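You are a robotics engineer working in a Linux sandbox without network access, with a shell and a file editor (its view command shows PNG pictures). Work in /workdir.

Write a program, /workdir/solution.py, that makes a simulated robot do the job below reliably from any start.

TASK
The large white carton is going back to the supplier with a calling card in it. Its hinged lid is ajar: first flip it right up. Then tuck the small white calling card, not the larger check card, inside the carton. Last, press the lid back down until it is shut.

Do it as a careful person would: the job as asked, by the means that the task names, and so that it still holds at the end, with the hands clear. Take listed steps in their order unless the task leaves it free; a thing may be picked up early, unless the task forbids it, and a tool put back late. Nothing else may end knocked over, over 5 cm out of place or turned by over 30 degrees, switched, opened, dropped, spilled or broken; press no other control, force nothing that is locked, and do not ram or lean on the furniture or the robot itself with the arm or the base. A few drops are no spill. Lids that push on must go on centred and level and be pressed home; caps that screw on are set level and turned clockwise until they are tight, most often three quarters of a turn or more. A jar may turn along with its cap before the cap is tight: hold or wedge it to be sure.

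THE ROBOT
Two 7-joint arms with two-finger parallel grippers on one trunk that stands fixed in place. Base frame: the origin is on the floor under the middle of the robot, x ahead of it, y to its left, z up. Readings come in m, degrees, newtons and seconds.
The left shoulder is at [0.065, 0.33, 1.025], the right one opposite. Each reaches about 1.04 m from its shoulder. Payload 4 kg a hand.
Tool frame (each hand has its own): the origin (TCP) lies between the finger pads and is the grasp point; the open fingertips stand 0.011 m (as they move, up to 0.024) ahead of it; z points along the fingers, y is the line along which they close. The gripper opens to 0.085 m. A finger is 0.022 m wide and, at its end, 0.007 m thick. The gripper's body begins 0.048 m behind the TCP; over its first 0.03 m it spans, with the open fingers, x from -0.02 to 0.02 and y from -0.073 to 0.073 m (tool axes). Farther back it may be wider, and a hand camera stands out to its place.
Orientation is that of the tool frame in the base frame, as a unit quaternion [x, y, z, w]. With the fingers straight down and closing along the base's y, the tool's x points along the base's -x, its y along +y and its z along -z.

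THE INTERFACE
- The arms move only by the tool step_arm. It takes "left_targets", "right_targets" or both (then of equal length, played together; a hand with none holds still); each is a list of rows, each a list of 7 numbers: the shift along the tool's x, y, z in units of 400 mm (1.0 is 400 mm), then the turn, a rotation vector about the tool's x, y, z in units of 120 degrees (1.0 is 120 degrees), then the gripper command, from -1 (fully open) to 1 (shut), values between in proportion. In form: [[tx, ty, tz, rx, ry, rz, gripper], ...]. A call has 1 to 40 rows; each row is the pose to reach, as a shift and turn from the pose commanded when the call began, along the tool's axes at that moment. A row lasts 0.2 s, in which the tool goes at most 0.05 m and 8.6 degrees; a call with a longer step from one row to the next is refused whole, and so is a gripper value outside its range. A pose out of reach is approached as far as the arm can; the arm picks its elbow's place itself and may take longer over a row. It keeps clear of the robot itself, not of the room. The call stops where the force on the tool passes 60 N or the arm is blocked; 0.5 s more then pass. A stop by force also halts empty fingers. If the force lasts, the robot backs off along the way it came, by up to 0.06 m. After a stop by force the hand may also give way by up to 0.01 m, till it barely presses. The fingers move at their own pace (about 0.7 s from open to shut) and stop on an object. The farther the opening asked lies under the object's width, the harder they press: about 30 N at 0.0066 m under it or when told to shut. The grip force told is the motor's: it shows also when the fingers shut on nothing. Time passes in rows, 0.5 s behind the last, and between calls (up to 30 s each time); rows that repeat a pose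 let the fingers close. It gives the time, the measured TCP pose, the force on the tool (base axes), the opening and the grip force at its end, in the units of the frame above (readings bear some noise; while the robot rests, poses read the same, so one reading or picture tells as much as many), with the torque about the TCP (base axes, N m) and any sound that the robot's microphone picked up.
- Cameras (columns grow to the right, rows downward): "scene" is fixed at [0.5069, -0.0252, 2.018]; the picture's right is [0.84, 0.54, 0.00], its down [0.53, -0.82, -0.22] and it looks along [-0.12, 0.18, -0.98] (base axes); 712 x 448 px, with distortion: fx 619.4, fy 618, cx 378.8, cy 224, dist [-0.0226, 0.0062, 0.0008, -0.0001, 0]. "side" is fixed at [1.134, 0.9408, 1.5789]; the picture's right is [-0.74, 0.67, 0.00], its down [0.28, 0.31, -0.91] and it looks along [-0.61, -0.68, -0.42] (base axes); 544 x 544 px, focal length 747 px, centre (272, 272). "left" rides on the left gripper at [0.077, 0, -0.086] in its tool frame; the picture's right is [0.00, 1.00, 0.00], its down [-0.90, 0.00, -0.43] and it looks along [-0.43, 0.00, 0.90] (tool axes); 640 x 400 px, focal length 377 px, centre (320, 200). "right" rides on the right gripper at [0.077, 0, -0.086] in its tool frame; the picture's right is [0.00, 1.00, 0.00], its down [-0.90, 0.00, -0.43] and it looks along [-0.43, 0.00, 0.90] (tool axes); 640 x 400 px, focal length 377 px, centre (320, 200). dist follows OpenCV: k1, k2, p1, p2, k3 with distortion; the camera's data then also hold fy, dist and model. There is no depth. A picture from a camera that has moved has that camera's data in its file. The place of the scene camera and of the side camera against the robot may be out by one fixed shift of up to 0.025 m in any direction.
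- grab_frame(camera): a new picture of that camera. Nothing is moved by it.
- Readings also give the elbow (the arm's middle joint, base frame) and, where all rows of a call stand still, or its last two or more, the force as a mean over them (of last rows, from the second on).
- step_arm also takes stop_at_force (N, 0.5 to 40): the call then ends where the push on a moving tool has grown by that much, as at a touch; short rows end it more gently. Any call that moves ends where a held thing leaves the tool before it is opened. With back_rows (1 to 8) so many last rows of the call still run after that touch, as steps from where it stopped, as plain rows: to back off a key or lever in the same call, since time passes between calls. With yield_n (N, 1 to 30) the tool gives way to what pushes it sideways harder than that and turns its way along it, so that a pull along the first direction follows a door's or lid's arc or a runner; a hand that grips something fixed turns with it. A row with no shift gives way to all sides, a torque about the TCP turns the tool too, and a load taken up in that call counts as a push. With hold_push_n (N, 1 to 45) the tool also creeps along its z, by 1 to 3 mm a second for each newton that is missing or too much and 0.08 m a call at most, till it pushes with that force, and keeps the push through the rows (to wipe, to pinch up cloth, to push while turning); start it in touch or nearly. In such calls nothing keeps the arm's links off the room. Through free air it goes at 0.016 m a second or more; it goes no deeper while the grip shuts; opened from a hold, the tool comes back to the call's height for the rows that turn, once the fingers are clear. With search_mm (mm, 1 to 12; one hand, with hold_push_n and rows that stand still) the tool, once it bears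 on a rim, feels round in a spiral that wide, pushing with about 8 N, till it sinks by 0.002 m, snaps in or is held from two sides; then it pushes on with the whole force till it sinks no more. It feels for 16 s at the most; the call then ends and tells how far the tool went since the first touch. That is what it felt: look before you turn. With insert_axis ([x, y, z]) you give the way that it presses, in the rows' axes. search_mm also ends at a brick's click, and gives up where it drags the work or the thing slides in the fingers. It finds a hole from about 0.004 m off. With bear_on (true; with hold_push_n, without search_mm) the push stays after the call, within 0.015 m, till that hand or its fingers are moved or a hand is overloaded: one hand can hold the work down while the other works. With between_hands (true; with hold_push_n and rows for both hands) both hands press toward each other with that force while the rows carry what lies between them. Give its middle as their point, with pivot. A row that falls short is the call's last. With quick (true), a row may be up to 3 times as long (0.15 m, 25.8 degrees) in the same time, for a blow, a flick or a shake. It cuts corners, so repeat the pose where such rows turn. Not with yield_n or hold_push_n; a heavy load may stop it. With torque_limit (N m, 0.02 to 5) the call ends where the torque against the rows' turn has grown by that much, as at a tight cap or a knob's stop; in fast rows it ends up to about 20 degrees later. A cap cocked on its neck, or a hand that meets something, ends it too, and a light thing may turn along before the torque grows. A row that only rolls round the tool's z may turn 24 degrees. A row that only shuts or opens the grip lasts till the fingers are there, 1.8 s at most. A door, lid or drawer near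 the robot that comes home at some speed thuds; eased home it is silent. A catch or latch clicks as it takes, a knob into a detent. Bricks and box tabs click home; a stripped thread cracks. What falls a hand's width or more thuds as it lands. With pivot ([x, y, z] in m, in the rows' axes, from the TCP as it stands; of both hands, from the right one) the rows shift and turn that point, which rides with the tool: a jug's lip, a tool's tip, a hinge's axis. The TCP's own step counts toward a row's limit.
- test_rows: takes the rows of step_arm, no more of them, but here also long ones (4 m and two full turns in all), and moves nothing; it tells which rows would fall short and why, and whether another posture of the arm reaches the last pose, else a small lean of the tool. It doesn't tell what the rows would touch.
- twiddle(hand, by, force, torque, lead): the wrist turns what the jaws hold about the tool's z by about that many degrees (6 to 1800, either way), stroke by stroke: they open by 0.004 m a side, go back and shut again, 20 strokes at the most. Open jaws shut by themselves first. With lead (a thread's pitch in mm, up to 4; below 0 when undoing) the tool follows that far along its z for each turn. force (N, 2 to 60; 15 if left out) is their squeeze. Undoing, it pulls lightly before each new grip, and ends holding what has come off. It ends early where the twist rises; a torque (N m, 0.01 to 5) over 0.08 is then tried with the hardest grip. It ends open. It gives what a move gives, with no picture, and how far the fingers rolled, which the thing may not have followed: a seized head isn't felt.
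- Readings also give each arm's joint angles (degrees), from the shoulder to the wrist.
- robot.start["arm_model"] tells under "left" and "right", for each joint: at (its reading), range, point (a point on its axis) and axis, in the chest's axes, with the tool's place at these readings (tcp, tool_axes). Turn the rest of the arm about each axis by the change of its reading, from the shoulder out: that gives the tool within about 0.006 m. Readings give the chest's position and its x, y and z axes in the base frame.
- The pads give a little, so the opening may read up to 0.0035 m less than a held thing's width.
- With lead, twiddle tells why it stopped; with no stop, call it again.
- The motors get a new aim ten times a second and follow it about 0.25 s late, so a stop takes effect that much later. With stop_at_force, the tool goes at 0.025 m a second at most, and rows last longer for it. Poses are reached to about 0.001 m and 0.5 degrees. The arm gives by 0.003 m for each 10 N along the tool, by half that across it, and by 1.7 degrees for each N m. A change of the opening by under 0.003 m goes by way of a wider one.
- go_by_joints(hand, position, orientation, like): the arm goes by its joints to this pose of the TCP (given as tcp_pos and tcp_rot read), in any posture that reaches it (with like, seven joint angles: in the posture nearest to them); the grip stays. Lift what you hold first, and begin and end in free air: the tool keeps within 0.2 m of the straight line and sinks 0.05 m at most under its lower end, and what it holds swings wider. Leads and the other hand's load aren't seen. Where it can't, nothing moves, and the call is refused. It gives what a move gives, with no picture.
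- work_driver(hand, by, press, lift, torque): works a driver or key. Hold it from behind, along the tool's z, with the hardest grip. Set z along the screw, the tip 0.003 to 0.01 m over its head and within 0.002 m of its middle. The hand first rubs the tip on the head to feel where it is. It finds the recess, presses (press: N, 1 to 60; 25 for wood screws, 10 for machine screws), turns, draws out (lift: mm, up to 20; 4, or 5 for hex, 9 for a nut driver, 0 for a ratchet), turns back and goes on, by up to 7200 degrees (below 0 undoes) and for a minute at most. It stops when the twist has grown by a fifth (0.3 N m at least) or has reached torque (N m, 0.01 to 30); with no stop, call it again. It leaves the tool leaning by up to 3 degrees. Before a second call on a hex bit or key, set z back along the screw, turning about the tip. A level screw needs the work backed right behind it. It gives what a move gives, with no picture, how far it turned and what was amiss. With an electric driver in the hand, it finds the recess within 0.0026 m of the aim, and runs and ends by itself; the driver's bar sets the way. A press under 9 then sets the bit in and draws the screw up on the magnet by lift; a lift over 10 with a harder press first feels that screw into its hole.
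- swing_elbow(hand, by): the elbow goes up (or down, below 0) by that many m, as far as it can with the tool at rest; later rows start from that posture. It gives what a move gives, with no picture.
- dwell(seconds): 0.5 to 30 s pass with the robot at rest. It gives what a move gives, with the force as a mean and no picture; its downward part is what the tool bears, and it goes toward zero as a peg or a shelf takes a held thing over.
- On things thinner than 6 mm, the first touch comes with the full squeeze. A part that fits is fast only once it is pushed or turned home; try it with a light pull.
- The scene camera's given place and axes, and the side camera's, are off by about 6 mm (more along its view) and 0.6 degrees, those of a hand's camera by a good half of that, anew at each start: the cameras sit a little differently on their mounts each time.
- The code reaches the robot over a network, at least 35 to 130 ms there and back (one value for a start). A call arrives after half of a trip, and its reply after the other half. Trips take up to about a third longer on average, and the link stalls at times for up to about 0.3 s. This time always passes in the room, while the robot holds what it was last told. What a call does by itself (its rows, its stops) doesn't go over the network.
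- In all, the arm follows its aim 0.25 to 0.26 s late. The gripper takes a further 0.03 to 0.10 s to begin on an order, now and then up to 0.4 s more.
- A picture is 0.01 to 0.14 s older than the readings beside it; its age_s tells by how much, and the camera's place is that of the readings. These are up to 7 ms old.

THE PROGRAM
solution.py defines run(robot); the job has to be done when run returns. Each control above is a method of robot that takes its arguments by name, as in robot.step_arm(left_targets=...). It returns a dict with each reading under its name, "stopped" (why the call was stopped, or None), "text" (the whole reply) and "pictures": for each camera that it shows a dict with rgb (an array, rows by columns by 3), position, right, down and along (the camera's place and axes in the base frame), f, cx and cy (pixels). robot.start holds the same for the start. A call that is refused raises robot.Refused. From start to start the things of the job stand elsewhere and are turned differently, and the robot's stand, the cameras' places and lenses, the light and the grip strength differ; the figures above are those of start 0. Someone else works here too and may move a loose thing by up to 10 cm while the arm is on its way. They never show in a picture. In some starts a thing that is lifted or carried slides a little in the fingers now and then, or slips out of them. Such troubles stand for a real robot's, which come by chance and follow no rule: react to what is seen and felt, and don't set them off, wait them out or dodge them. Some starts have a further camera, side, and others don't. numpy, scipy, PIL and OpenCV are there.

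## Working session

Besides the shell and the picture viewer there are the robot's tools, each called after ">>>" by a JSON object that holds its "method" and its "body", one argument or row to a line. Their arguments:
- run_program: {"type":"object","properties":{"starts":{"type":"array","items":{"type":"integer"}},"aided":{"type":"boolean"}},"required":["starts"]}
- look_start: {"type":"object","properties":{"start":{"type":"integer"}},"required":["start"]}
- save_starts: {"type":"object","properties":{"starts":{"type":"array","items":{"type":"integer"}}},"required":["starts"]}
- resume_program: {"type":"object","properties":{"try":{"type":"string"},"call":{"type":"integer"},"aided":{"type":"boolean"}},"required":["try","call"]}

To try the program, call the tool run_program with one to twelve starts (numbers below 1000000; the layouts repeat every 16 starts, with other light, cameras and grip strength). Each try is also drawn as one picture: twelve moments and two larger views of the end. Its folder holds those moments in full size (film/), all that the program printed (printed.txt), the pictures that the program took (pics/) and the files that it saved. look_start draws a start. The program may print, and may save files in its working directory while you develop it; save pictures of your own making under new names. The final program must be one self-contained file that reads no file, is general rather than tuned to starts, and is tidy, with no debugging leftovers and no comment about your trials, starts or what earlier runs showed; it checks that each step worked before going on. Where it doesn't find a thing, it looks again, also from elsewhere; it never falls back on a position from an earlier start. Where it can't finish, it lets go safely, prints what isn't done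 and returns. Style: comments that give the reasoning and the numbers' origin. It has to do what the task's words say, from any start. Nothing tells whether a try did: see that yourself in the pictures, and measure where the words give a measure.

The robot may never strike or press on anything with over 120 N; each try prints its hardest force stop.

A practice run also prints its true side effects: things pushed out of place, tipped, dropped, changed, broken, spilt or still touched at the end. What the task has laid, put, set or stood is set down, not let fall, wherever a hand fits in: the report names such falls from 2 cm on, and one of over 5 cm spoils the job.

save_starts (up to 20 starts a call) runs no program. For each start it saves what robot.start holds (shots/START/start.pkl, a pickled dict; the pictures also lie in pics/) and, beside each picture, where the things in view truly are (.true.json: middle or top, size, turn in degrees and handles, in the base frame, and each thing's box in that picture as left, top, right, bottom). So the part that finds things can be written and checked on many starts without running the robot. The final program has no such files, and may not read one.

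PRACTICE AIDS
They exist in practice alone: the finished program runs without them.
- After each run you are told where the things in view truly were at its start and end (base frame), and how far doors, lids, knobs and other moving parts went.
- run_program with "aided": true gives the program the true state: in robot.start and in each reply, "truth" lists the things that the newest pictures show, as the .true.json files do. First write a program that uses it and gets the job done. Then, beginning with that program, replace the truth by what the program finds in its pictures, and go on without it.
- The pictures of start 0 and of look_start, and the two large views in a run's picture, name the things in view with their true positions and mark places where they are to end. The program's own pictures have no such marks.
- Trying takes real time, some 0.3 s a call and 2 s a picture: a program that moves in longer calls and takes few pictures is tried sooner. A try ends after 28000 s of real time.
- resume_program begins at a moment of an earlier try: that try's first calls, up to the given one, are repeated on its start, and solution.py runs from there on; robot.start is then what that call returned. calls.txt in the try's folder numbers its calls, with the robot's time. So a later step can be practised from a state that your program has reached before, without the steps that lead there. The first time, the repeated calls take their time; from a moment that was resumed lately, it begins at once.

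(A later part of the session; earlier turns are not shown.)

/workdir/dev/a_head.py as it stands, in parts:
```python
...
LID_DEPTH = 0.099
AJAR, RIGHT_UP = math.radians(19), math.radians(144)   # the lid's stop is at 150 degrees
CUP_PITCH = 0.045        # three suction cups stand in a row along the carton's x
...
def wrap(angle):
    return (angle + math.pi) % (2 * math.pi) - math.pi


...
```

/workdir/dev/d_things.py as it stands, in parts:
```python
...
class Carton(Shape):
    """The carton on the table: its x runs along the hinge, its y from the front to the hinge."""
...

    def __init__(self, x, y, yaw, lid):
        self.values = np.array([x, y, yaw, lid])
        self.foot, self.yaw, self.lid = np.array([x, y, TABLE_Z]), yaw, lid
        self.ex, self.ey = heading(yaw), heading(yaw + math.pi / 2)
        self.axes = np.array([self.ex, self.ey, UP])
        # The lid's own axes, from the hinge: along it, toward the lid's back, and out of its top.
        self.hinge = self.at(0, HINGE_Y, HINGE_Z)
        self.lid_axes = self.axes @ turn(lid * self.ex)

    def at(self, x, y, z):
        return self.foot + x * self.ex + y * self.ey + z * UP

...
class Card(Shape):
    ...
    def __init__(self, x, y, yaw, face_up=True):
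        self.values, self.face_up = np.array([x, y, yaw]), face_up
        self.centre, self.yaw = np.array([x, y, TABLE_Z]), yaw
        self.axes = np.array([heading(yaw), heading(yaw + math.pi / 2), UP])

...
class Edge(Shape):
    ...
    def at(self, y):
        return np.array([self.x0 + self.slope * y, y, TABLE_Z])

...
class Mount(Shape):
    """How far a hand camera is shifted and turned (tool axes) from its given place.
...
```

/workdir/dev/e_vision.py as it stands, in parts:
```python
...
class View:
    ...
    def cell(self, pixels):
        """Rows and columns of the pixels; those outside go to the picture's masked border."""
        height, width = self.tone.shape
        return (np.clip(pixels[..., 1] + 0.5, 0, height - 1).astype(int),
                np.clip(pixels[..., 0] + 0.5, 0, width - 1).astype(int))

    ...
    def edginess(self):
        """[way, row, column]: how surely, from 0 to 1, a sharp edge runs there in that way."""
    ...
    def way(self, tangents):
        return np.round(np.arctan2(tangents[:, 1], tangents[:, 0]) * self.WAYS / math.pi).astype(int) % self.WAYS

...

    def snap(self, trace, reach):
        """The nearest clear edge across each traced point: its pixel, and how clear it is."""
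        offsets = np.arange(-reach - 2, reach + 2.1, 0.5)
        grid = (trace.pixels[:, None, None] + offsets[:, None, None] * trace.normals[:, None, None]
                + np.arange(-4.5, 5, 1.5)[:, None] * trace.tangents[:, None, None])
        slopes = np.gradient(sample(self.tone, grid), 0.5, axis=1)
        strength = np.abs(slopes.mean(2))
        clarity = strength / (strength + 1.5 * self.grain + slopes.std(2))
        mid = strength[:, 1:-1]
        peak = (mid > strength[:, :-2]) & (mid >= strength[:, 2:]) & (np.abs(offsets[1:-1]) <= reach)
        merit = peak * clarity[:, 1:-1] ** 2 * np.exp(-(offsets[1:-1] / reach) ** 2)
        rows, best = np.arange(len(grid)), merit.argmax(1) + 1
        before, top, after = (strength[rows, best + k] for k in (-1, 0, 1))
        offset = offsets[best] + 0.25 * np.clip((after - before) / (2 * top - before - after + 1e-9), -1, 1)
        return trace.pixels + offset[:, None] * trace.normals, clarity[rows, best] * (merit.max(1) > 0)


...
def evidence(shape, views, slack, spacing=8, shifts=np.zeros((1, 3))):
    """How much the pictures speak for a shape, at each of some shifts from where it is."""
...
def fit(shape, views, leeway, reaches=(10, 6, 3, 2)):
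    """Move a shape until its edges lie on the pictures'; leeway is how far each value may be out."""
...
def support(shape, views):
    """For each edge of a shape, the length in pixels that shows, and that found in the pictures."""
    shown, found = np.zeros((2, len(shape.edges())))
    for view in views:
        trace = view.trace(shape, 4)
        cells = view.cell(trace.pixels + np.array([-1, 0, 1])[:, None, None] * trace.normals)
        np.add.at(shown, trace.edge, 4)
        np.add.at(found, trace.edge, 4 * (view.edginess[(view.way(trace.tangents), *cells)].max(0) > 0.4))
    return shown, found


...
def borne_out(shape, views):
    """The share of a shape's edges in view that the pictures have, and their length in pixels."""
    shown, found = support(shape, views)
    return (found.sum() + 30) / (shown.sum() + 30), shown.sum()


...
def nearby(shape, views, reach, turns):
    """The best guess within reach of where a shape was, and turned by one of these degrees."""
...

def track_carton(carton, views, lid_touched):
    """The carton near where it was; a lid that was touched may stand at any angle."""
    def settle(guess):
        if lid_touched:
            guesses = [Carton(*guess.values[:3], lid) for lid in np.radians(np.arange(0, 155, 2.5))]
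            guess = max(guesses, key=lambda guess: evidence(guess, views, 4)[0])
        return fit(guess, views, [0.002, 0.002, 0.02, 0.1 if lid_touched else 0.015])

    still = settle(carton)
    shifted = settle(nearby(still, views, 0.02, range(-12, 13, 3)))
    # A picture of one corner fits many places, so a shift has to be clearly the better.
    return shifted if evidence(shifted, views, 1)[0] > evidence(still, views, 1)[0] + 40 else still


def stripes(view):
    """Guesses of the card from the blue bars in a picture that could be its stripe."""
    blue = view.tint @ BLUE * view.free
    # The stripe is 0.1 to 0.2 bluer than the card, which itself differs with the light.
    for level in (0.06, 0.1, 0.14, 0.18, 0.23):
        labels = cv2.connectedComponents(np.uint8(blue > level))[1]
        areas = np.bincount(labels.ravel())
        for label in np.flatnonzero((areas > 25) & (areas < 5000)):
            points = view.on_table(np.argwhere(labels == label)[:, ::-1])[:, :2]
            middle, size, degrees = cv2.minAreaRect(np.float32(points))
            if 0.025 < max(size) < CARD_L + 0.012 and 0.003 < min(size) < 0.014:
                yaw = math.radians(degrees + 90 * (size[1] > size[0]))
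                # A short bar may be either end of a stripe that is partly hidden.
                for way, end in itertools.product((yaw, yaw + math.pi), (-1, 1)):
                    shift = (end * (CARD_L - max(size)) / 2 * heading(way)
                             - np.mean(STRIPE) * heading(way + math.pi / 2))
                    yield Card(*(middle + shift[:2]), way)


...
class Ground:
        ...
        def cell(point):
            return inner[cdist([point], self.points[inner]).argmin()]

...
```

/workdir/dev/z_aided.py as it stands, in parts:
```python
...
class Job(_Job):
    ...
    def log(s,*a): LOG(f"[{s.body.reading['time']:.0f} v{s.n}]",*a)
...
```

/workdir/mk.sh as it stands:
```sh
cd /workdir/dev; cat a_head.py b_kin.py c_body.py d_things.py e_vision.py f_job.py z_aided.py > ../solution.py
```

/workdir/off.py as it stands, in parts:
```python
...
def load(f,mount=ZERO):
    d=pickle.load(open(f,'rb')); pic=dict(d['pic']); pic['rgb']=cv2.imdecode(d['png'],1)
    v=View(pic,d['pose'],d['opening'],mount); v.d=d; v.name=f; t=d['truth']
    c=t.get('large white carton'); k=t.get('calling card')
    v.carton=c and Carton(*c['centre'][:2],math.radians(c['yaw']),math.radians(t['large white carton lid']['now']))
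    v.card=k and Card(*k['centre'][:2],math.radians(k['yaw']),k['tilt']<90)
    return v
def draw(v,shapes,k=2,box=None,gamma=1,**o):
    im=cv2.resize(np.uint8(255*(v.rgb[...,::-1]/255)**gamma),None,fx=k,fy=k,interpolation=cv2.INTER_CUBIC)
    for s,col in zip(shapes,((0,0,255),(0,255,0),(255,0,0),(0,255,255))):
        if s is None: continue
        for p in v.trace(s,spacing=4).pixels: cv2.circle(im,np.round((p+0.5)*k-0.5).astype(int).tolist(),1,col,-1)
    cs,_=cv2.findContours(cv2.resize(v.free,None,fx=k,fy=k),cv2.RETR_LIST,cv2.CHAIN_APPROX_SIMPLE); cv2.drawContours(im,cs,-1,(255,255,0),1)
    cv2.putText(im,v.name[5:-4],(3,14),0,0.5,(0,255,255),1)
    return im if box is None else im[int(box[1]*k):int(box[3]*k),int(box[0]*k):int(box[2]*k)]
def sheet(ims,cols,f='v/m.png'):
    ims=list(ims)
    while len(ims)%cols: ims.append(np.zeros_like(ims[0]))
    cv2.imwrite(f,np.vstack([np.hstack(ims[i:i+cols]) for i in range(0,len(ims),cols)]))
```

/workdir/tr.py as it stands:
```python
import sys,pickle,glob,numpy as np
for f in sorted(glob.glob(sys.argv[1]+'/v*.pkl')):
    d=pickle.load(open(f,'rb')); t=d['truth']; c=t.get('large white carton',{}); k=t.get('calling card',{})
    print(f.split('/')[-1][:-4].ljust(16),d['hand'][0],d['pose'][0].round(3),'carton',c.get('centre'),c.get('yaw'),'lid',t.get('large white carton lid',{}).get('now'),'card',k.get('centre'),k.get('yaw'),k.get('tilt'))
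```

```bash
cd /workdir; python tr.py runs/020_start14; python tr.py runs/020_start6; cat > t5.py <<'E'
from off import *
ims=[]
for f in ['runs/020_start0/v023*','runs/020_start2/v025*','runs/020_start10/v022*','runs/020_start14/v008*']:
    f=glob.glob(f)[0]; d=pickle.load(open(f,'rb')); v=load(f,Mount(*d['mount']))
    c=track_carton(Carton(*d['carton']),[v],True)
    print(f,v.carton.values,c.values,evidence(v.carton,[v],1),evidence(c,[v],1),borne_out(v.carton,[v]),borne_out(c,[v]))
    ims.append(draw(v,[c],k=1.25))
sheet(ims,2)
E
python t5.py
```

```text
v001_look_over   l [0.521 0.325 1.314] carton [0.477, 0.36, 0.985] -8.0 lid 19.1 card [0.492, -0.146, 0.93] -176.0 0
v002_look_over   l [0.447 0.055 1.268] carton [0.477, 0.36, 0.985] -8.0 lid 19.1 card [0.492, -0.146, 0.93] -176.0 0
v003_look_over   r [ 0.522 -0.325  1.314] carton [0.477, 0.36, 0.985] -8.0 lid 19.1 card [0.492, -0.146, 0.93] -176.0 0
v004_look_over   r [ 0.439 -0.055  1.267] carton [0.477, 0.36, 0.985] -8.0 lid 19.1 card [0.492, -0.146, 0.93] -176.0 0
v005_turn_lid    l [0.312 0.366 1.127] carton [0.477, 0.36, 0.985] -8.0 lid 19.1 card [0.492, -0.146, 0.93] -176.0 0
v006_turn_lid    l [0.349 0.348 1.066] carton [0.477, 0.36, 0.985] -8.0 lid 19.1 card [0.492, -0.146, 0.93] -176.0 0
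v007_turn_lid    l [0.33  0.49  1.178] carton [0.493, 0.36, 0.985] -7.0 lid 143.8 card [0.492, -0.146, 0.93] -176.0 0
v008_look_inside l [0.446 0.353 1.154] carton [0.493, 0.36, 0.985] -7.0 lid 143.8 card [0.492, -0.146, 0.93] -176.0 0
v009_see_card    r [ 0.503 -0.145  1.014] carton [0.493, 0.36, 0.985] -7.0 lid 143.8 card [0.492, -0.146, 0.93] -176.0 0
v010_see_card    r [ 0.451 -0.12   1.014] carton [0.493, 0.36, 0.985] -7.0 lid 143.8 card [0.442, -0.122, 0.93] 180.0 0
v011_see_card    r [ 0.453 -0.121  1.014] carton [0.493, 0.36, 0.985] -7.0 lid 143.8 card [0.442, -0.122, 0.93] 180.0 0
v012_see_card    r [ 0.42  -0.121  1.013] carton [0.493, 0.36, 0.985] -7.0 lid 143.8 card [0.409, -0.121, 0.93] 180.0 0
v013_pinch_card  l [ 0.326 -0.121  1.002] carton [0.493, 0.36, 0.985] -7.0 lid 143.8 card [0.409, -0.121, 0.93] 180.0 0
v014_carry_card  l [ 0.435 -0.12   1.002] carton [0.493, 0.36, 0.985] -7.0 lid 143.8 card [0.469, -0.12, 1.002] 180.0 0
v015_carry_card  l [0.455 0.023 1.135] carton [0.493, 0.36, 0.985] -7.0 lid 143.8 card [0.515, 0.019, 0.93] -3.0 180
v016_look_for_card l [0.428 0.022 1.124] carton [0.493, 0.36, 0.985] -7.0 lid 143.8 card [0.515, 0.019, 0.93] -3.0 180
v017_see_card    l [0.528 0.018 1.014] carton [0.493, 0.36, 0.985] -7.0 lid 143.8 card [0.515, 0.019, 0.93] -3.0 180
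v018_see_card    l [ 0.452 -0.12   1.014] carton [0.493, 0.36, 0.985] -7.0 lid 143.8 card [0.442, -0.117, 0.93] 0.0 180
v019_see_card    r [ 0.452 -0.119  1.014] carton [0.493, 0.36, 0.985] -7.0 lid 143.8 card [0.442, -0.117, 0.93] 0.0 180
v020_see_card    r [ 0.418 -0.12   1.014] carton [0.493, 0.36, 0.985] -7.0 lid 143.8 card [0.409, -0.12, 0.93] -1.0 180
v021_pinch_card  l [ 0.326 -0.119  1.002] carton [0.493, 0.36, 0.985] -7.0 lid 143.8 card [0.409, -0.12, 0.93] -1.0 180
v022_carry_card  l [ 0.436 -0.12   1.002] carton [0.493, 0.36, 0.985] -7.0 lid 143.8 card [0.47, -0.121, 1.002] -1.0 180
v023_carry_card  l [0.454 0.025 1.134] carton [0.493, 0.36, 0.985] -7.0 lid 143.8 card [0.472, 0.033, 1.105] 26.0 112
v024_carry_card  l [0.498 0.36  1.153] carton [0.493, 0.36, 0.985] -7.0 lid 143.8 card [0.502, 0.36, 1.119] -3.0 82
v025_look_inside l [0.447 0.354 1.154] carton [0.493, 0.36, 0.985] -7.0 lid 143.9 card [0.503, 0.361, 0.962] -6.0 66
v026_turn_lid    l [0.34  0.506 1.13 ] carton [0.493, 0.36, 0.985] -7.0 lid 143.9 card [0.503, 0.361, 0.962] -6.0 66
v027_turn_lid    l [0.382 0.501 1.07 ] carton [0.493, 0.36, 0.985] -7.0 lid 143.9 card [0.503, 0.361, 0.962] -6.0 66
v028_turn_lid    l [0.324 0.372 1.165] carton [0.494, 0.36, 0.985] -8.0 lid 21.1 card [0.505, 0.361, 0.962] -7.0 66
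v029_press_lid   l [0.493 0.342 1.173] carton [0.494, 0.36, 0.985] -8.0 lid 21.1 card [0.505, 0.361, 0.962] -7.0 66
v030_look_at_carton l [0.363 0.274 1.184] carton [0.494, 0.36, 0.985] -8.0 lid -0.0 card [0.505, 0.361, 0.961] -7.0 66
v001_look_over   l [0.521 0.325 1.313] carton [0.534, 0.232, 0.985] -30.0 lid 19.1 card [0.587, -0.291, 0.93] 167.0 0
v002_look_over   l [0.489 0.055 1.267] carton [0.534, 0.232, 0.985] -30.0 lid 19.1 card [0.587, -0.291, 0.93] 167.0 0
v003_look_over   r [ 0.521 -0.325  1.313] carton [0.534, 0.232, 0.985] -30.0 lid 19.1 card [0.587, -0.291, 0.93] 167.0 0
v004_look_over   r [ 0.49  -0.054  1.268] carton [0.534, 0.232, 0.985] -30.0 lid 19.1 card [0.587, -0.291, 0.93] 167.0 0
v005_turn_lid    l [0.374 0.286 1.127] carton [0.534, 0.232, 0.985] -30.0 lid 19.1 card [0.587, -0.291, 0.93] 167.0 0
v006_turn_lid    l [0.407 0.266 1.067] carton [0.534, 0.232, 0.985] -30.0 lid 19.1 card [0.587, -0.291, 0.93] 167.0 0
v007_turn_lid    l [0.434 0.393 1.178] carton [0.54, 0.23, 0.985] -30.0 lid 143.3 card [0.587, -0.291, 0.93] 167.0 0
v008_look_inside l [0.49  0.225 1.153] carton [0.54, 0.23, 0.985] -30.0 lid 143.3 card [0.587, -0.291, 0.93] 167.0 0
v009_see_card    r [ 0.601 -0.294  1.014] carton [0.54, 0.23, 0.985] -30.0 lid 143.3 card [0.587, -0.291, 0.93] 167.0 0
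v010_see_card    r [ 0.503 -0.161  1.015] carton [0.54, 0.23, 0.985] -30.0 lid 143.3 card [0.493, -0.161, 0.93] -180.0 0
v011_see_card    r [ 0.505 -0.16   1.014] carton [0.54, 0.23, 0.985] -30.0 lid 143.3 card [0.493, -0.161, 0.93] -180.0 0
v012_see_card    r [ 0.472 -0.161  1.013] carton [0.54, 0.23, 0.985] -30.0 lid 143.3 card [0.461, -0.161, 0.93] -180.0 0
v013_pinch_card  l [ 0.377 -0.159  1.001] carton [0.54, 0.23, 0.985] -30.0 lid 143.3 card [0.461, -0.161, 0.93] -180.0 0
v014_carry_card  l [ 0.487 -0.161  1.002] carton [0.54, 0.23, 0.985] -30.0 lid 143.3 card [0.523, -0.162, 1.002] -180.0 0
v015_carry_card  l [ 0.504 -0.043  1.134] carton [0.54, 0.23, 0.985] -30.0 lid 143.3 card [0.521, -0.048, 1.103] 169.0 62
v016_carry_card  l [0.544 0.227 1.155] carton [0.54, 0.23, 0.985] -30.0 lid 143.3 card [0.547, 0.223, 1.119] 155.0 82
v017_look_inside l [0.506 0.256 1.154] carton [0.54, 0.23, 0.985] -30.0 lid 143.4 card [0.549, 0.224, 0.961] 150.0 63
v018_turn_lid    l [0.456 0.422 1.128] carton [0.54, 0.23, 0.985] -30.0 lid 143.4 card [0.549, 0.224, 0.961] 150.0 63
v019_turn_lid    l [0.493 0.402 1.068] carton [0.54, 0.23, 0.985] -30.0 lid 143.4 card [0.549, 0.224, 0.961] 150.0 63
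v020_turn_lid    l [0.391 0.306 1.163] carton [0.54, 0.23, 0.985] -30.0 lid 20.8 card [0.55, 0.224, 0.961] 150.0 63
v021_press_lid   l [0.52  0.214 1.174] carton [0.54, 0.23, 0.985] -30.0 lid 20.8 card [0.55, 0.224, 0.961] 150.0 63
v022_look_at_carton r [0.545 0.046 1.154] carton [0.54, 0.23, 0.985] -30.0 lid -0.0 card [0.55, 0.224, 0.961] 150.0 63
runs/020_start0/v023_look_at_carton.pkl [ 0.507  0.349 -2.374 -0.   ] [0.508 0.347 3.904 0.713] [555.604] [626.632] (np.float64(0.9713831478537361), np.float64(1228.0)) (np.float64(0.9159001314060446), np.float64(1492.0))
runs/020_start2/v025_look_at_carton.pkl [ 0.542  0.339 -1.518 -0.   ] [0.543 0.339 4.754 0.738] [646.791] [616.329] (np.float64(0.9968304278922345), np.float64(1232.0)) (np.float64(0.9229747675962815), np.float64(1476.0))
runs/020_start10/v022_look_at_carton.pkl [ 0.556  0.169  0.646 -0.   ] [0.556 0.171 0.655 0.711] [482.249] [505.465] (np.float64(0.9563025210084034), np.float64(1160.0)) (np.float64(0.8390177353342428), np.float64(1436.0))
runs/020_start14/v008_look_inside.pkl [ 0.493  0.36  -0.122  2.51 ] [0.491 0.36  6.168 2.598] [684.155] [681.903] (np.float64(1.0), np.float64(1088.0)) (np.float64(1.0), np.float64(1124.0))
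```

View /workdir/v/m.png

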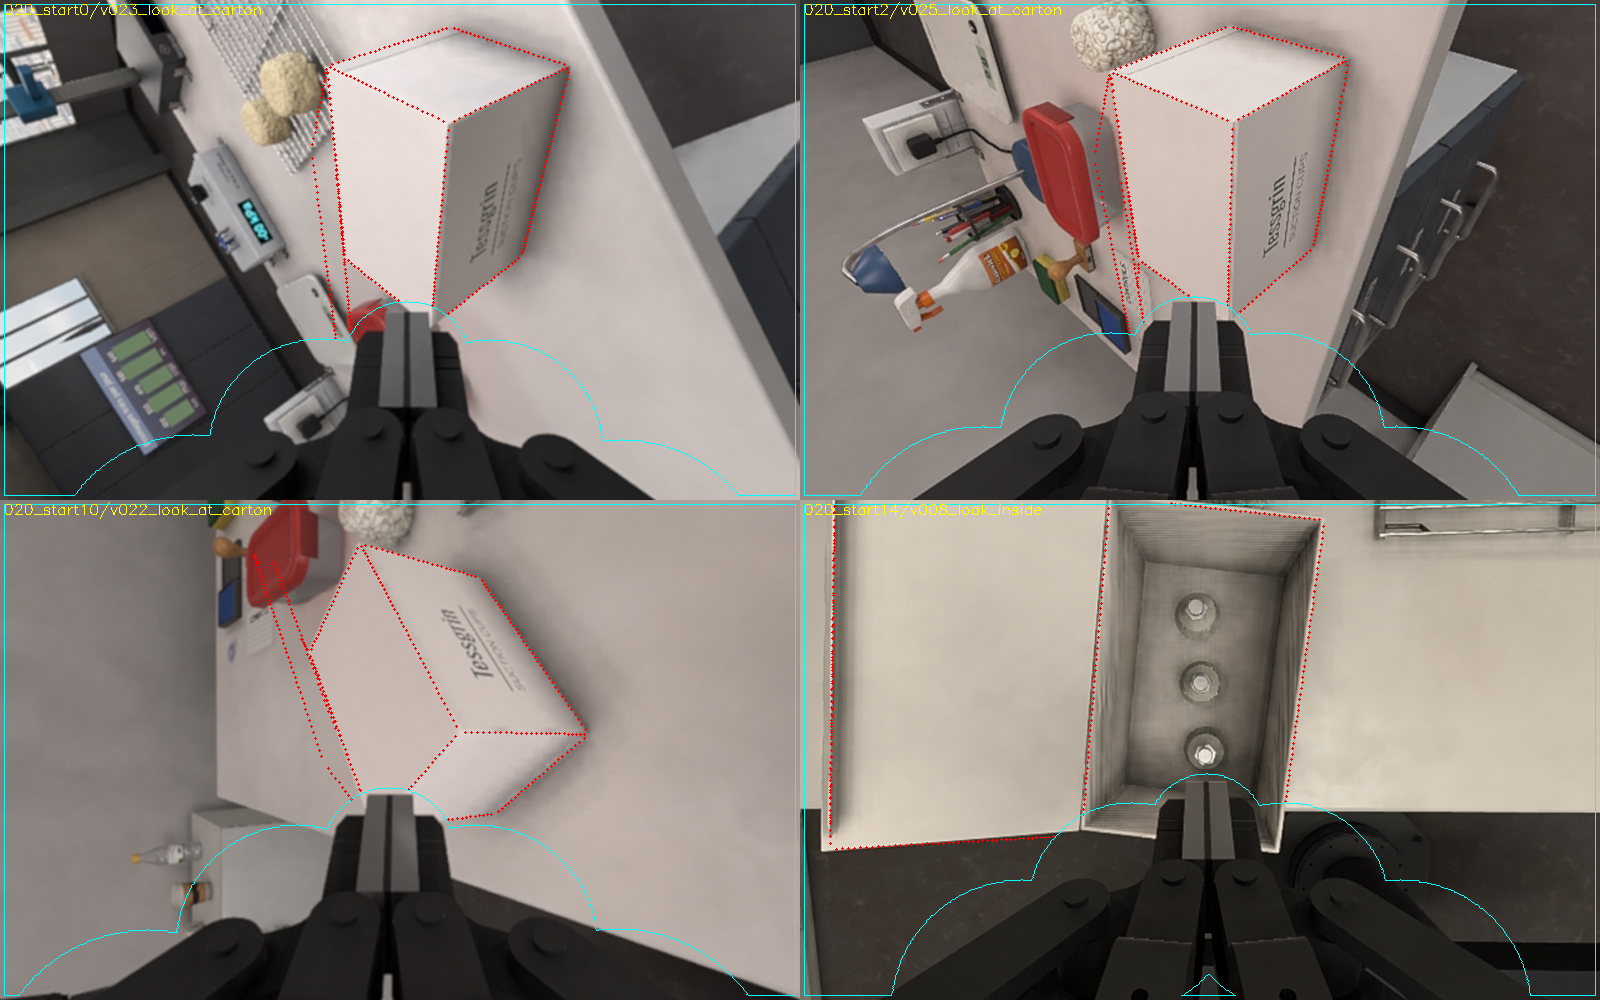

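```bash
cd /workdir; cat > shift.py <<'E'
import sys,pickle,glob,numpy as np,re
for r in sys.argv[1:]:
    fs=sorted(glob.glob(r+'/v*.pkl')); last=None; out=[]
    for f in fs:
        d=pickle.load(open(f,'rb')); c=d['truth'].get('large white carton')
        if not c: continue
        p=np.array([*c['centre'][:2],c['yaw']])
        if last is not None and (np.abs(p-last)>[0.0015,0.0015,1.5]).any(): out.append((f.split('/')[-1][:-4],((p-last)*[1000,1000,1]).round().tolist()))
        last=p
    ways=[l.split('] [')[-1].split(']')[0] for l in open(r+'/log.txt') if 'begin the lid ' in l]
    print(r,ways,out)
E
python shift.py runs/018* runs/019* runs/020*
```

```text
runs/018_start3 ['-1.    0.    0.79 -1.    1.  ', '-1.    0.31  0.52 -1.    0.  '] [('v007_turn_lid', [6.0, 1.0, 0.0])]
runs/019_start11 ['-1.    0.    0.52  1.    1.  ', '-1.    0.    0.52  1.    0.  '] []
runs/019_start12 ['-1.    0.    0.52  1.    1.  ', ' 1.    0.    0.52 -1.    0.  '] []
runs/019_start13 [' 1.   -0.31  0.52  1.    1.  ', ' 1.   -0.31  0.52 -1.    0.  '] []
runs/019_start9 ['-1.    0.    0.52 -1.    1.  ', '-1.    0.    0.52 -1.    0.  '] []
runs/020_start0 ['1.   0.   0.52 1.   1.  ', '1.   0.   0.52 1.   0.  '] []
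runs/020_start1 ['1.   0.   0.52 1.   1.  ', '1.   0.   0.52 1.   0.  '] []
runs/020_start10 ['-1.    0.    0.52 -1.    1.  ', '-1.    0.    0.52 -1.    0.  '] []
runs/020_start14 ['-1.   -0.31  0.79  1.    1.  ', '-1.    0.    0.79 -1.    0.  '] [('v007_turn_lid', [16.0, 0.0, 1.0])]
runs/020_start15 ['-1.    0.    0.52  1.    1.  ', '-1.    0.    0.52 -1.    0.  '] [('v007_turn_lid', [2.0, 0.0, -1.0])]
runs/020_start2 [' 1.   -0.31  0.52  1.    1.  ', ' 1.   -0.31  0.52 -1.    0.  '] []
runs/020_start4 ['1.   0.   0.52 1.   1.  ', '1.   0.   0.52 1.   0.  '] []
runs/020_start5 ['-1.    0.    0.52  1.    1.  ', '-1.    0.    0.52 -1.    0.  '] [('v007_turn_lid', [1.0, -4.0, 1.0])]
runs/020_start6 ['-1.    0.    0.79  1.    1.  ', '-1.    0.    0.66 -1.    0.  '] [('v007_turn_lid', [6.0, -2.0, 0.0])]
runs/020_start7 ['1.   0.   0.66 1.   1.  ', ' 1.   -0.31  0.79  1.    0.  '] [('v007_turn_lid', [0.0, -2.0, 1.0]), ('v020_turn_lid', [1.0, -2.0, 1.0])]
runs/020_start8 ['1.   0.   0.66 1.   1.  ', '1.   0.   0.52 1.   0.  '] [('v007_turn_lid', [3.0, 0.0, 1.0])]
```

```bash
cd /workdir; python - <<'E'
import re
p='dev/e_vision.py'; s=open(p).read()
old=s[s.index('def track_carton'):s.index('def stripes')]
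new='''def verdict(carton, views):
    """The length of a carton's edges that the pictures have, less three times that which they lack."""
    total = 0
    for view in views:
        trace = view.trace(carton, 4)
        # A lid seen edge on lies along the hinge in the picture; such twin edges count as one.
        twins = (cdist(trace.pixels, trace.pixels) < 3.5) & (trace.edge[:, None] != trace.edge)
        total += 4 * (np.where(view.has(trace), 1, -3) / np.where(twins.any(1), 2, 1)).sum()
    return total


def track_carton(carton, views, lid_touched):
    """The carton near where it was; a lid that was touched may stand at any angle."""
    def settle(guess):
        if not lid_touched:
            return fit(guess, views, [0.002, 0.002, 0.02, 0.015])
        guesses = [Carton(*guess.values[:3], lid) for lid in np.radians(np.arange(0, 155, 2.5))]
        scores = np.array([evidence(guess, views, 4)[0] for guess in guesses])
        peaks = sorted(np.flatnonzero(scores == maximum_filter(scores, 5)), key=lambda i: -scores[i])
        fits = [fit(g, views, [0.002, 0.002, 0.02, 0.1]) for g in [guess] + [guesses[i] for i in peaks[:3]]]
        return max(fits, key=lambda guess: verdict(guess, views))

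    still = settle(carton)
    shifted = settle(nearby(still, views, 0.02, range(-12, 13, 3)))
    # A picture of one corner fits many places, so a shift has to be clearly the better.
    return shifted if verdict(shifted, views) > verdict(still, views) + 80 else still


'''
s=s.replace(old,new)
s=s.replace('''    def snap(self, trace, reach):''','''    def has(self, trace):
        """For each traced point, whether the picture has that edge within a pixel."""
        cells = self.cell(trace.pixels + np.array([-1, 0, 1])[:, None, None] * trace.normals)
        return self.edginess[(self.way(trace.tangents), *cells)].max(0) > 0.4

    def snap(self, trace, reach):''')
s=s.replace('''        cells = view.cell(trace.pixels + np.array([-1, 0, 1])[:, None, None] * trace.normals)
        np.add.at(shown, trace.edge, 4)
        np.add.at(found, trace.edge, 4 * (view.edginess[(view.way(trace.tangents), *cells)].max(0) > 0.4))
''','''        np.add.at(shown, trace.edge, 4)
        np.add.at(found, trace.edge, 4 * view.has(trace))
''')
open(p,'w').write(s)
E
sh mk.sh
cat > t6.py <<'E'
# tracking test on all stored pictures of the given runs
from off import *
import multiprocessing as mp
def one(f):
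    d=pickle.load(open(f,'rb'))
    if d['carton'] is None or 'large white carton' not in d['truth']: return
    v=load(f,Mount(*d['mount'])); out=[]
    for touched in (True,False):
        c0=Carton(*d['carton']) if touched else Carton(*d['carton'][:3],v.carton.lid)
        c=track_carton(c0,[v],touched); e=c.values-v.carton.values; e[2]=wrap(e[2])
        out.append(((e*[1000,1000,57.3,57.3]).round(1),np.round(borne_out(c,[v]),2)))
    return f,round(math.degrees(v.carton.lid)),out
if __name__=='__main__':
    fs=[f for r in sys.argv[1:] for f in sorted(glob.glob(r+'/v*.pkl')) if any(t in f for t in ('turn_lid','press_lid','look_at_carton','look_inside','carry_card'))]
    R=[r for r in mp.Pool(2).map(one,fs) if r]; print(len(R))
    pickle.dump(R,open('v/t6.pkl','wb'))
    for f,lid,out in R:
        if any(b[1]>400 and (np.abs(e[:2]).max()>3.5 or abs(e[3])>(2 if lid<5 else 4) or b[0]<0.9) for e,b in out): print(f[5:],lid,*[x for o in out for x in o])
E
time python t6.py runs/018* runs/019* runs/020*
```

```text
228
019_start11/v008_look_inside.pkl 143 [ 0.8 -0.8 -0.6 -8.5] [  1. 904.] [ 1.5 -0.1  0.8  6.1] [  0.99 904.  ]
019_start12/v016_carry_card.pkl 144 [   2.7    0.6   -1.  -144.1] [  1. 904.] [ 2.8  0.5 -1.   0. ] [  1. 700.]
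019_start12/v018_look_inside.pkl 144 [-0.1 -2.5 -0.4  4.9] [  1. 916.] [ 0.  -2.4 -0.2  1.4] [  1. 908.]
019_start12/v023_look_at_carton.pkl 0 [ 3.  -2.7 -0.1 -3. ] [   1. 1064.] [ 3.  -2.6 -0.1 -2.9] [   1. 1064.]
019_start9/v010_look_inside.pkl 144 [   0.2    0.4   -0.2 -152.6] [   1. 1348.] [ 0.2  0.4 -0.4 -1. ] [  0.99 900.  ]
019_start9/v019_look_inside.pkl 144 [   0.1   -1.1   -0.2 -151.7] [   0.99 1244.  ] [ 0.2 -0.  -0.3  0.4] [  1. 944.]
020_start0/v030_look_at_carton.pkl 0 [ 0.2 -0.2 -0.1 40.2] [   0.93 1536.  ] [-0.7 -0.2 -0.2  0. ] [   0.98 1272.  ]
020_start0/v031_press_lid.pkl 0 [-0.4  0.  -0.2 11.3] [   0.99 1488.  ] [-0.2 -0.2 -0.1  1.5] [   1. 1320.]
020_start0/v037_press_lid.pkl 0 [-0.5  0.1 -0.2 11.4] [   0.99 1488.  ] [-0.4 -0.1 -0.1  1.5] [   0.99 1324.  ]
020_start1/v022_look_at_carton.pkl 0 [-0.1  0.4  0.2 -0.3] [   0.88 1188.  ] [-0.1  0.4  0.2 -0.3] [   0.88 1188.  ]
020_start14/v008_look_inside.pkl 144 [-1.6  0.4  0.4  5. ] [   1. 1124.] [-1.5  0.3  0.3  4.4] [   1. 1116.]
020_start14/v025_look_inside.pkl 144 [-1.8  0.3  0.4  5.2] [   1. 1116.] [0.3 0.  0.3 0.2] [   1. 1072.]
020_start15/v008_look_inside.pkl 144 [ 0.2  1.3 -0.6 -3.3] [   0.99 1128.  ] [-0.7  0.4  0.6  4.2] [   1. 1144.]
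020_start15/v019_look_inside.pkl 144 [-1.3  2.1  0.5  5.6] [   1. 1148.] [-1.4  2.   0.5  5.4] [   1. 1148.]
020_start15/v024_look_at_carton.pkl 0 [ 0.9  1.8  0.2 -3.1] [   0.98 1268.  ] [ 0.9  1.7  0.2 -3.1] [   0.98 1268.  ]
020_start2/v009_look_inside.pkl 143 [  -0.6   -0.9    0.3 -150.3] [   1. 1360.] [0.7 0.1 0.3 0.8] [  1. 960.]
020_start2/v026_look_at_carton.pkl 0 [ 0.8 -0.2 -0.5 -3.1] [   1. 1240.] [ 0.8 -0.2 -0.5 -3. ] [   1. 1244.]
020_start2/v028_look_at_carton.pkl 0 [ 1.3  1.3 -0.5 -3. ] [   1. 1248.] [ 1.3  1.2 -0.5 -3. ] [   1. 1248.]
020_start4/v017_look_inside.pkl 145 [   1.    -0.1   -0.5 -158.9] [   0.98 1084.  ] [ 1.6 -2.  -0.5  1.7] [  0.96 872.  ]
020_start4/v018_turn_lid.pkl 145 [-1.8 -4.   0.  -0.2] [  0.99 868.  ] [-1.8 -4.   0.  -0.2] [  0.99 868.  ]
020_start5/v008_look_inside.pkl 143 [ 0.9  3.1 -0.3  5. ] [   0.99 1016.  ] [ 1.3  1.2 -0.4 -0.4] [   1. 1008.]
020_start5/v015_carry_card.pkl 143 [   2.9    1.5   -1.1 -143.8] [  0.98 716.  ] [ 0.1 -0.   0.2  0. ] [  0.97 552.  ]
020_start5/v021_press_lid.pkl 22 [ 0.7  1.3 -0.2 -4.1] [  0.97 892.  ] [ 0.6  1.  -0.  -2.4] [   0.98 1020.  ]
020_start5/v022_look_at_carton.pkl 0 [ 2.5 -1.5 -0.1 -2.2] [   1. 1292.] [ 2.3 -1.5 -0.1 -2.1] [   1. 1292.]
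020_start6/v008_look_inside.pkl 143 [-1.8  0.6  0.4  6.8] [  0.99 988.  ] [-1.8  0.5  0.4  6.5] [  0.99 988.  ]
020_start6/v017_look_inside.pkl 143 [ 0.9  0.2 -0.7 11.7] [   0.98 1024.  ] [-1.2 -0.1  0.3 -2.9] [   0.99 1184.  ]
020_start6/v022_look_at_carton.pkl 0 [ 0.4  2.2 -0.2 -3.1] [   1. 1192.] [ 0.3  2.1 -0.1 -3. ] [   1. 1200.]
020_start8/v024_look_at_carton.pkl 0 [ 0.4 -0.9  0.5 -2.9] [   0.99 1216.  ] [ 0.2 -0.8  0.5 -2.8] [   0.99 1216.  ]
real	0m56.862s
user	1m39.895s
sys	0m1.544s
```

```bash
cd /workdir; python - <<'E'
p='dev/e_vision.py'; s=open(p).read()
old=s[s.index('def track_carton'):s.index('def stripes')]
new='''def track_carton(carton, views, lid_touched):
    """The carton near where it was; a lid that was touched may stand at any angle."""
    def better(expected, rivals, by):
        rival = max(rivals, key=lambda rival: verdict(rival, views))
        return rival if verdict(rival, views) > verdict(expected, views) + by else expected

    def settle(guess):
        leeway = [0.002, 0.002, 0.02, 0.1 if lid_touched else 0.015]
        if not lid_touched:
            return fit(guess, views, leeway)
        guesses = [Carton(*guess.values[:3], lid) for lid in np.radians(np.arange(0, 151, 2.5))]
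        scores = np.array([evidence(rival, views, 4)[0] for rival in guesses])
        peaks = sorted(np.flatnonzero(scores == maximum_filter(scores, 5)), key=lambda i: -scores[i])
        # A lid that is truly elsewhere gains by twice as much; edges behind it by chance gain less.
        return better(fit(guess, views, leeway), [fit(guesses[i], views, leeway) for i in peaks[:3]], 350)

    still = settle(carton)
    # A picture of one corner fits many places, so a shift has to be clearly the better.
    return better(still, [settle(nearby(still, views, 0.02, range(-12, 13, 3)))], 80)


'''
s=s.replace(old,new); open(p,'w').write(s)
p='dev/d_things.py'; s=open(p).read()
s=s.replace('''    def __init__(self, x, y, yaw, lid):
''','''    def __init__(self, x, y, yaw, lid):
        lid = min(max(lid, 0.0), LID_STOP)
''')
open(p,'w').write(s)
p='dev/a_head.py'; s=open(p).read()
s=s.replace("AJAR, RIGHT_UP = math.radians(19), math.radians(144)   # the lid's stop is at 150 degrees","AJAR, RIGHT_UP, LID_STOP = np.radians([19, 144, 150])")
open(p,'w').write(s)
E
sh mk.sh
cat > t7.py <<'E'
# lid angle test: all expectations against the truth
from off import *
import multiprocessing as mp
def one(f):
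    d=pickle.load(open(f,'rb'))
    if d['carton'] is None or 'large white carton' not in d['truth']: return
    v=load(f,Mount(*d['mount'])); out=[]
    for lid in (0,19,144):
        c=track_carton(Carton(*d['carton'][:3],math.radians(lid)),[v],True); e=c.values-v.carton.values; e[2]=wrap(e[2])
        out.append(((e*[1000,1000,57.3,57.3]).round(1),np.round(borne_out(c,[v]),2),support(c,[v])[1][Carton.LID_EDGES].sum()))
    return f,round(math.degrees(v.carton.lid)),out
if __name__=='__main__':
    fs=[f for r in sys.argv[1:] for f in sorted(glob.glob(r+'/v*.pkl')) if any(t in f for t in ('turn_lid','press_lid','look_at_carton'))]
    R=[r for r in mp.Pool(2).map(one,fs) if r]; print(len(R))
    for f,lid,out in R:
        for l0,(e,b,k) in zip((0,19,144),out):
            if b[1]>400 and (np.abs(e[:2]).max()>3.5 or abs(e[3])>(2 if lid<5 else 4) or b[0]<0.9): print(f[5:],'true',lid,'from',l0,e,b,k)
E
time python t7.py runs/018* runs/019* runs/020*
```

```text
146
018_start3/v022_look_at_carton.pkl true 0 from 144 [  2.    1.2  -0.8 149.9] [   0.95 1136.  ] 44.0
019_start11/v018_turn_lid.pkl true 144 from 0 [  -0.2   -1.    -0.2 -143.5] [  0.98 572.  ] 68.0
019_start11/v018_turn_lid.pkl true 144 from 19 [  -0.3   -1.4   -0.1 -122.9] [  0.94 572.  ] 44.0
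019_start11/v022_look_at_carton.pkl true 0 from 144 [  1.1   0.4   0.1 144.5] [   0.9 1532. ] 84.0
019_start12/v019_turn_lid.pkl true 144 from 0 [  -0.6   -0.2    0.1 -143.8] [  0.99 600.  ] 72.0
019_start12/v019_turn_lid.pkl true 144 from 19 [  -0.6   -0.1    0.1 -127.1] [  0.94 600.  ] 40.0
019_start12/v023_look_at_carton.pkl true 0 from 144 [  2.8  -2.1   0.  147.7] [   0.92 1064.  ] 20.0
019_start13/v006_turn_lid.pkl true 19 from 0 [  0.3   0.9   0.2 -19.1] [   0.98 1412.  ] 344.0
019_start13/v007_turn_lid.pkl true 143 from 0 [  -0.6    3.2    1.2 -140.7] [  0.99 680.  ] 100.0
019_start13/v007_turn_lid.pkl true 143 from 19 [  -0.7    3.3    1.2 -140.4] [  0.99 680.  ] 100.0
019_start13/v024_look_at_carton.pkl true 0 from 144 [  1.2   0.4   0.  147.4] [   0.93 1156.  ] 36.0
019_start9/v008_turn_lid.pkl true 19 from 0 [  0.   -0.2   0.3 -19.1] [   1. 1084.] 268.0
019_start9/v020_turn_lid.pkl true 144 from 0 [  -0.7    1.5    0.2 -144.3] [  1. 704.] 48.0
019_start9/v020_turn_lid.pkl true 144 from 19 [  -0.7    1.2    0.2 -141.5] [  1. 704.] 48.0
019_start9/v024_look_at_carton.pkl true 0 from 144 [ -0.4   2.3   0.7 147.6] [   0.92 1048.  ] 16.0
020_start0/v007_turn_lid.pkl true 19 from 0 [ -1.5  -1.6  -0.1 -18.5] [   0.99 1184.  ] 284.0
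020_start0/v023_look_at_carton.pkl true 0 from 144 [  0.4  -1.7  -0.4 140.3] [   0.87 1368.  ] 84.0
020_start0/v024_look_at_carton.pkl true 0 from 144 [  0.2  -2.   -0.4 144.1] [   0.88 1360.  ] 100.0
020_start0/v026_look_at_carton.pkl true 0 from 144 [  0.   -2.1  -0.5 144. ] [   0.87 1352.  ] 92.0
020_start0/v027_look_at_carton.pkl true 0 from 144 [ -0.3   0.   -0.1 142.7] [   0.92 1208.  ] 60.0
020_start0/v028_press_lid.pkl true 0 from 19 [ 0.6 -1.6 -0.1  5.1] [   0.99 1256.  ] 464.0
020_start0/v029_look_at_carton.pkl true 0 from 144 [ -0.3  -1.9  -0.5 144.1] [   0.89 1352.  ] 104.0
020_start0/v030_look_at_carton.pkl true 0 from 19 [ 0.2 -0.2 -0.1 40.3] [   0.93 1536.  ] 164.0
020_start0/v030_look_at_carton.pkl true 0 from 144 [ -0.   -0.2  -0.2 143.3] [   0.93 1212.  ] 72.0
020_start0/v031_press_lid.pkl true 0 from 0 [-0.1 -0.3 -0.1  2.8] [   1. 1316.] 400.0
020_start0/v031_press_lid.pkl true 0 from 19 [-0.4  0.1 -0.2 11.4] [   0.99 1488.  ] 388.0
020_start0/v031_press_lid.pkl true 0 from 144 [-0.4  0.  -0.2 11.3] [   0.99 1488.  ] 388.0
020_start0/v032_look_at_carton.pkl true 0 from 144 [  0.2  -1.4  -0.4 144.4] [   0.86 1352.  ] 76.0
020_start0/v033_look_at_carton.pkl true 0 from 144 [  0.3  -1.7  -0.4 144.3] [   0.86 1352.  ] 72.0
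020_start0/v035_look_at_carton.pkl true 0 from 144 [ -0.3  -1.5  -0.5 144. ] [   0.88 1352.  ] 92.0
020_start0/v036_look_at_carton.pkl true 0 from 144 [  0.3   0.6  -0.1 143.7] [   0.93 1208.  ] 60.0
020_start0/v037_press_lid.pkl true 0 from 0 [-0.3 -0.2 -0.1  2.5] [   0.99 1320.  ] 404.0
020_start0/v037_press_lid.pkl true 0 from 19 [-0.5  0.1 -0.2 11.4] [   0.99 1488.  ] 388.0
020_start0/v037_press_lid.pkl true 0 from 144 [-0.5  0.1 -0.2 11.4] [   0.99 1488.  ] 388.0
020_start0/v038_look_at_carton.pkl true 0 from 144 [  0.3  -1.5  -0.4 144.3] [   0.87 1352.  ] 88.0
020_start1/v006_turn_lid.pkl true 19 from 0 [ -1.3   0.2   0.2 -19.1] [   0.98 1124.  ] 264.0
020_start1/v007_turn_lid.pkl true 143 from 0 [-1.3  8.  -4.6  2.8] [  0.96 936.  ] 344.0
020_start1/v022_look_at_carton.pkl true 0 from 0 [-0.6  0.4  0.2  0. ] [   0.87 1176.  ] 256.0
020_start1/v022_look_at_carton.pkl true 0 from 19 [-0.6  0.4  0.2  0. ] [   0.87 1176.  ] 256.0
020_start1/v022_look_at_carton.pkl true 0 from 144 [  0.3   0.3   0.3 147.1] [   0.89 1228.  ] 52.0
020_start10/v006_turn_lid.pkl true 19 from 0 [ -0.3  -0.1   0.8 -18.9] [   0.98 1164.  ] 284.0
020_start10/v021_press_lid.pkl true 20 from 0 [  1.4   1.5   0.7 -11.6] [   0.96 1172.  ] 400.0
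020_start14/v026_turn_lid.pkl true 144 from 19 [  -0.7   -0.9    0.1 -127.7] [  0.99 696.  ] 28.0
020_start14/v030_look_at_carton.pkl true 0 from 144 [  1.5   0.3   0.6 146.3] [   0.91 1152.  ] 24.0
020_start15/v024_look_at_carton.pkl true 0 from 144 [  1.5   2.    0.  147.7] [   0.89 1384.  ] 16.0
020_start2/v007_turn_lid.pkl true 19 from 0 [ -2.5   1.4  -0.4 -19. ] [   0.98 1416.  ] 344.0
020_start2/v025_look_at_carton.pkl true 0 from 144 [  1.3  -0.4  -0.7 140.6] [   0.9 1348. ] 112.0
020_start2/v026_look_at_carton.pkl true 0 from 144 [  1.2  -0.3  -0.7 140.8] [   0.89 1340.  ] 100.0
020_start2/v027_press_lid.pkl true 0 from 144 [  0.4  -1.3  -1.5 135.1] [  0.88 768.  ] 28.0
020_start2/v028_look_at_carton.pkl true 0 from 144 [  1.9   1.2  -0.8 138.5] [   0.89 1348.  ] 116.0
020_start4/v006_turn_lid.pkl true 19 from 0 [ -0.8  -1.5  -0.3 -19.1] [   0.99 1156.  ] 272.0
020_start4/v007_turn_lid.pkl true 145 from 19 [-6.  -2.2  2.8  5.2] [  0.97 868.  ] 268.0
020_start4/v018_turn_lid.pkl true 145 from 0 [-1.8 -4.   0.  -0.2] [  0.99 868.  ] 336.0
020_start4/v018_turn_lid.pkl true 145 from 19 [  -0.    -1.5   -0.2 -125.3] [  0.99 692.  ] 28.0
020_start4/v018_turn_lid.pkl true 145 from 144 [-1.8 -4.   0.  -0.2] [  0.99 868.  ] 336.0
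020_start4/v022_look_at_carton.pkl true 0 from 144 [  0.1  -1.4  -0.4 143. ] [   0.95 1280.  ] 48.0
020_start5/v021_press_lid.pkl true 22 from 0 [ 0.7  1.7 -0.3 -6.7] [  0.95 896.  ] 364.0
020_start5/v021_press_lid.pkl true 22 from 19 [ 0.7  1.3 -0.3 -4.1] [  0.97 892.  ] 380.0
020_start5/v022_look_at_carton.pkl true 0 from 144 [  2.1  -1.3  -0.1 138.1] [   0.94 1148.  ] 48.0
020_start6/v022_look_at_carton.pkl true 0 from 144 [  0.9   2.8  -0.6 149.7] [   0.93 1392.  ] 56.0
020_start7/v022_look_at_carton.pkl true 0 from 144 [ -0.3  -0.2   0.4 146. ] [   0.93 1160.  ] 20.0
real	1m7.716s
user	2m6.625s
sys	0m1.147s
```

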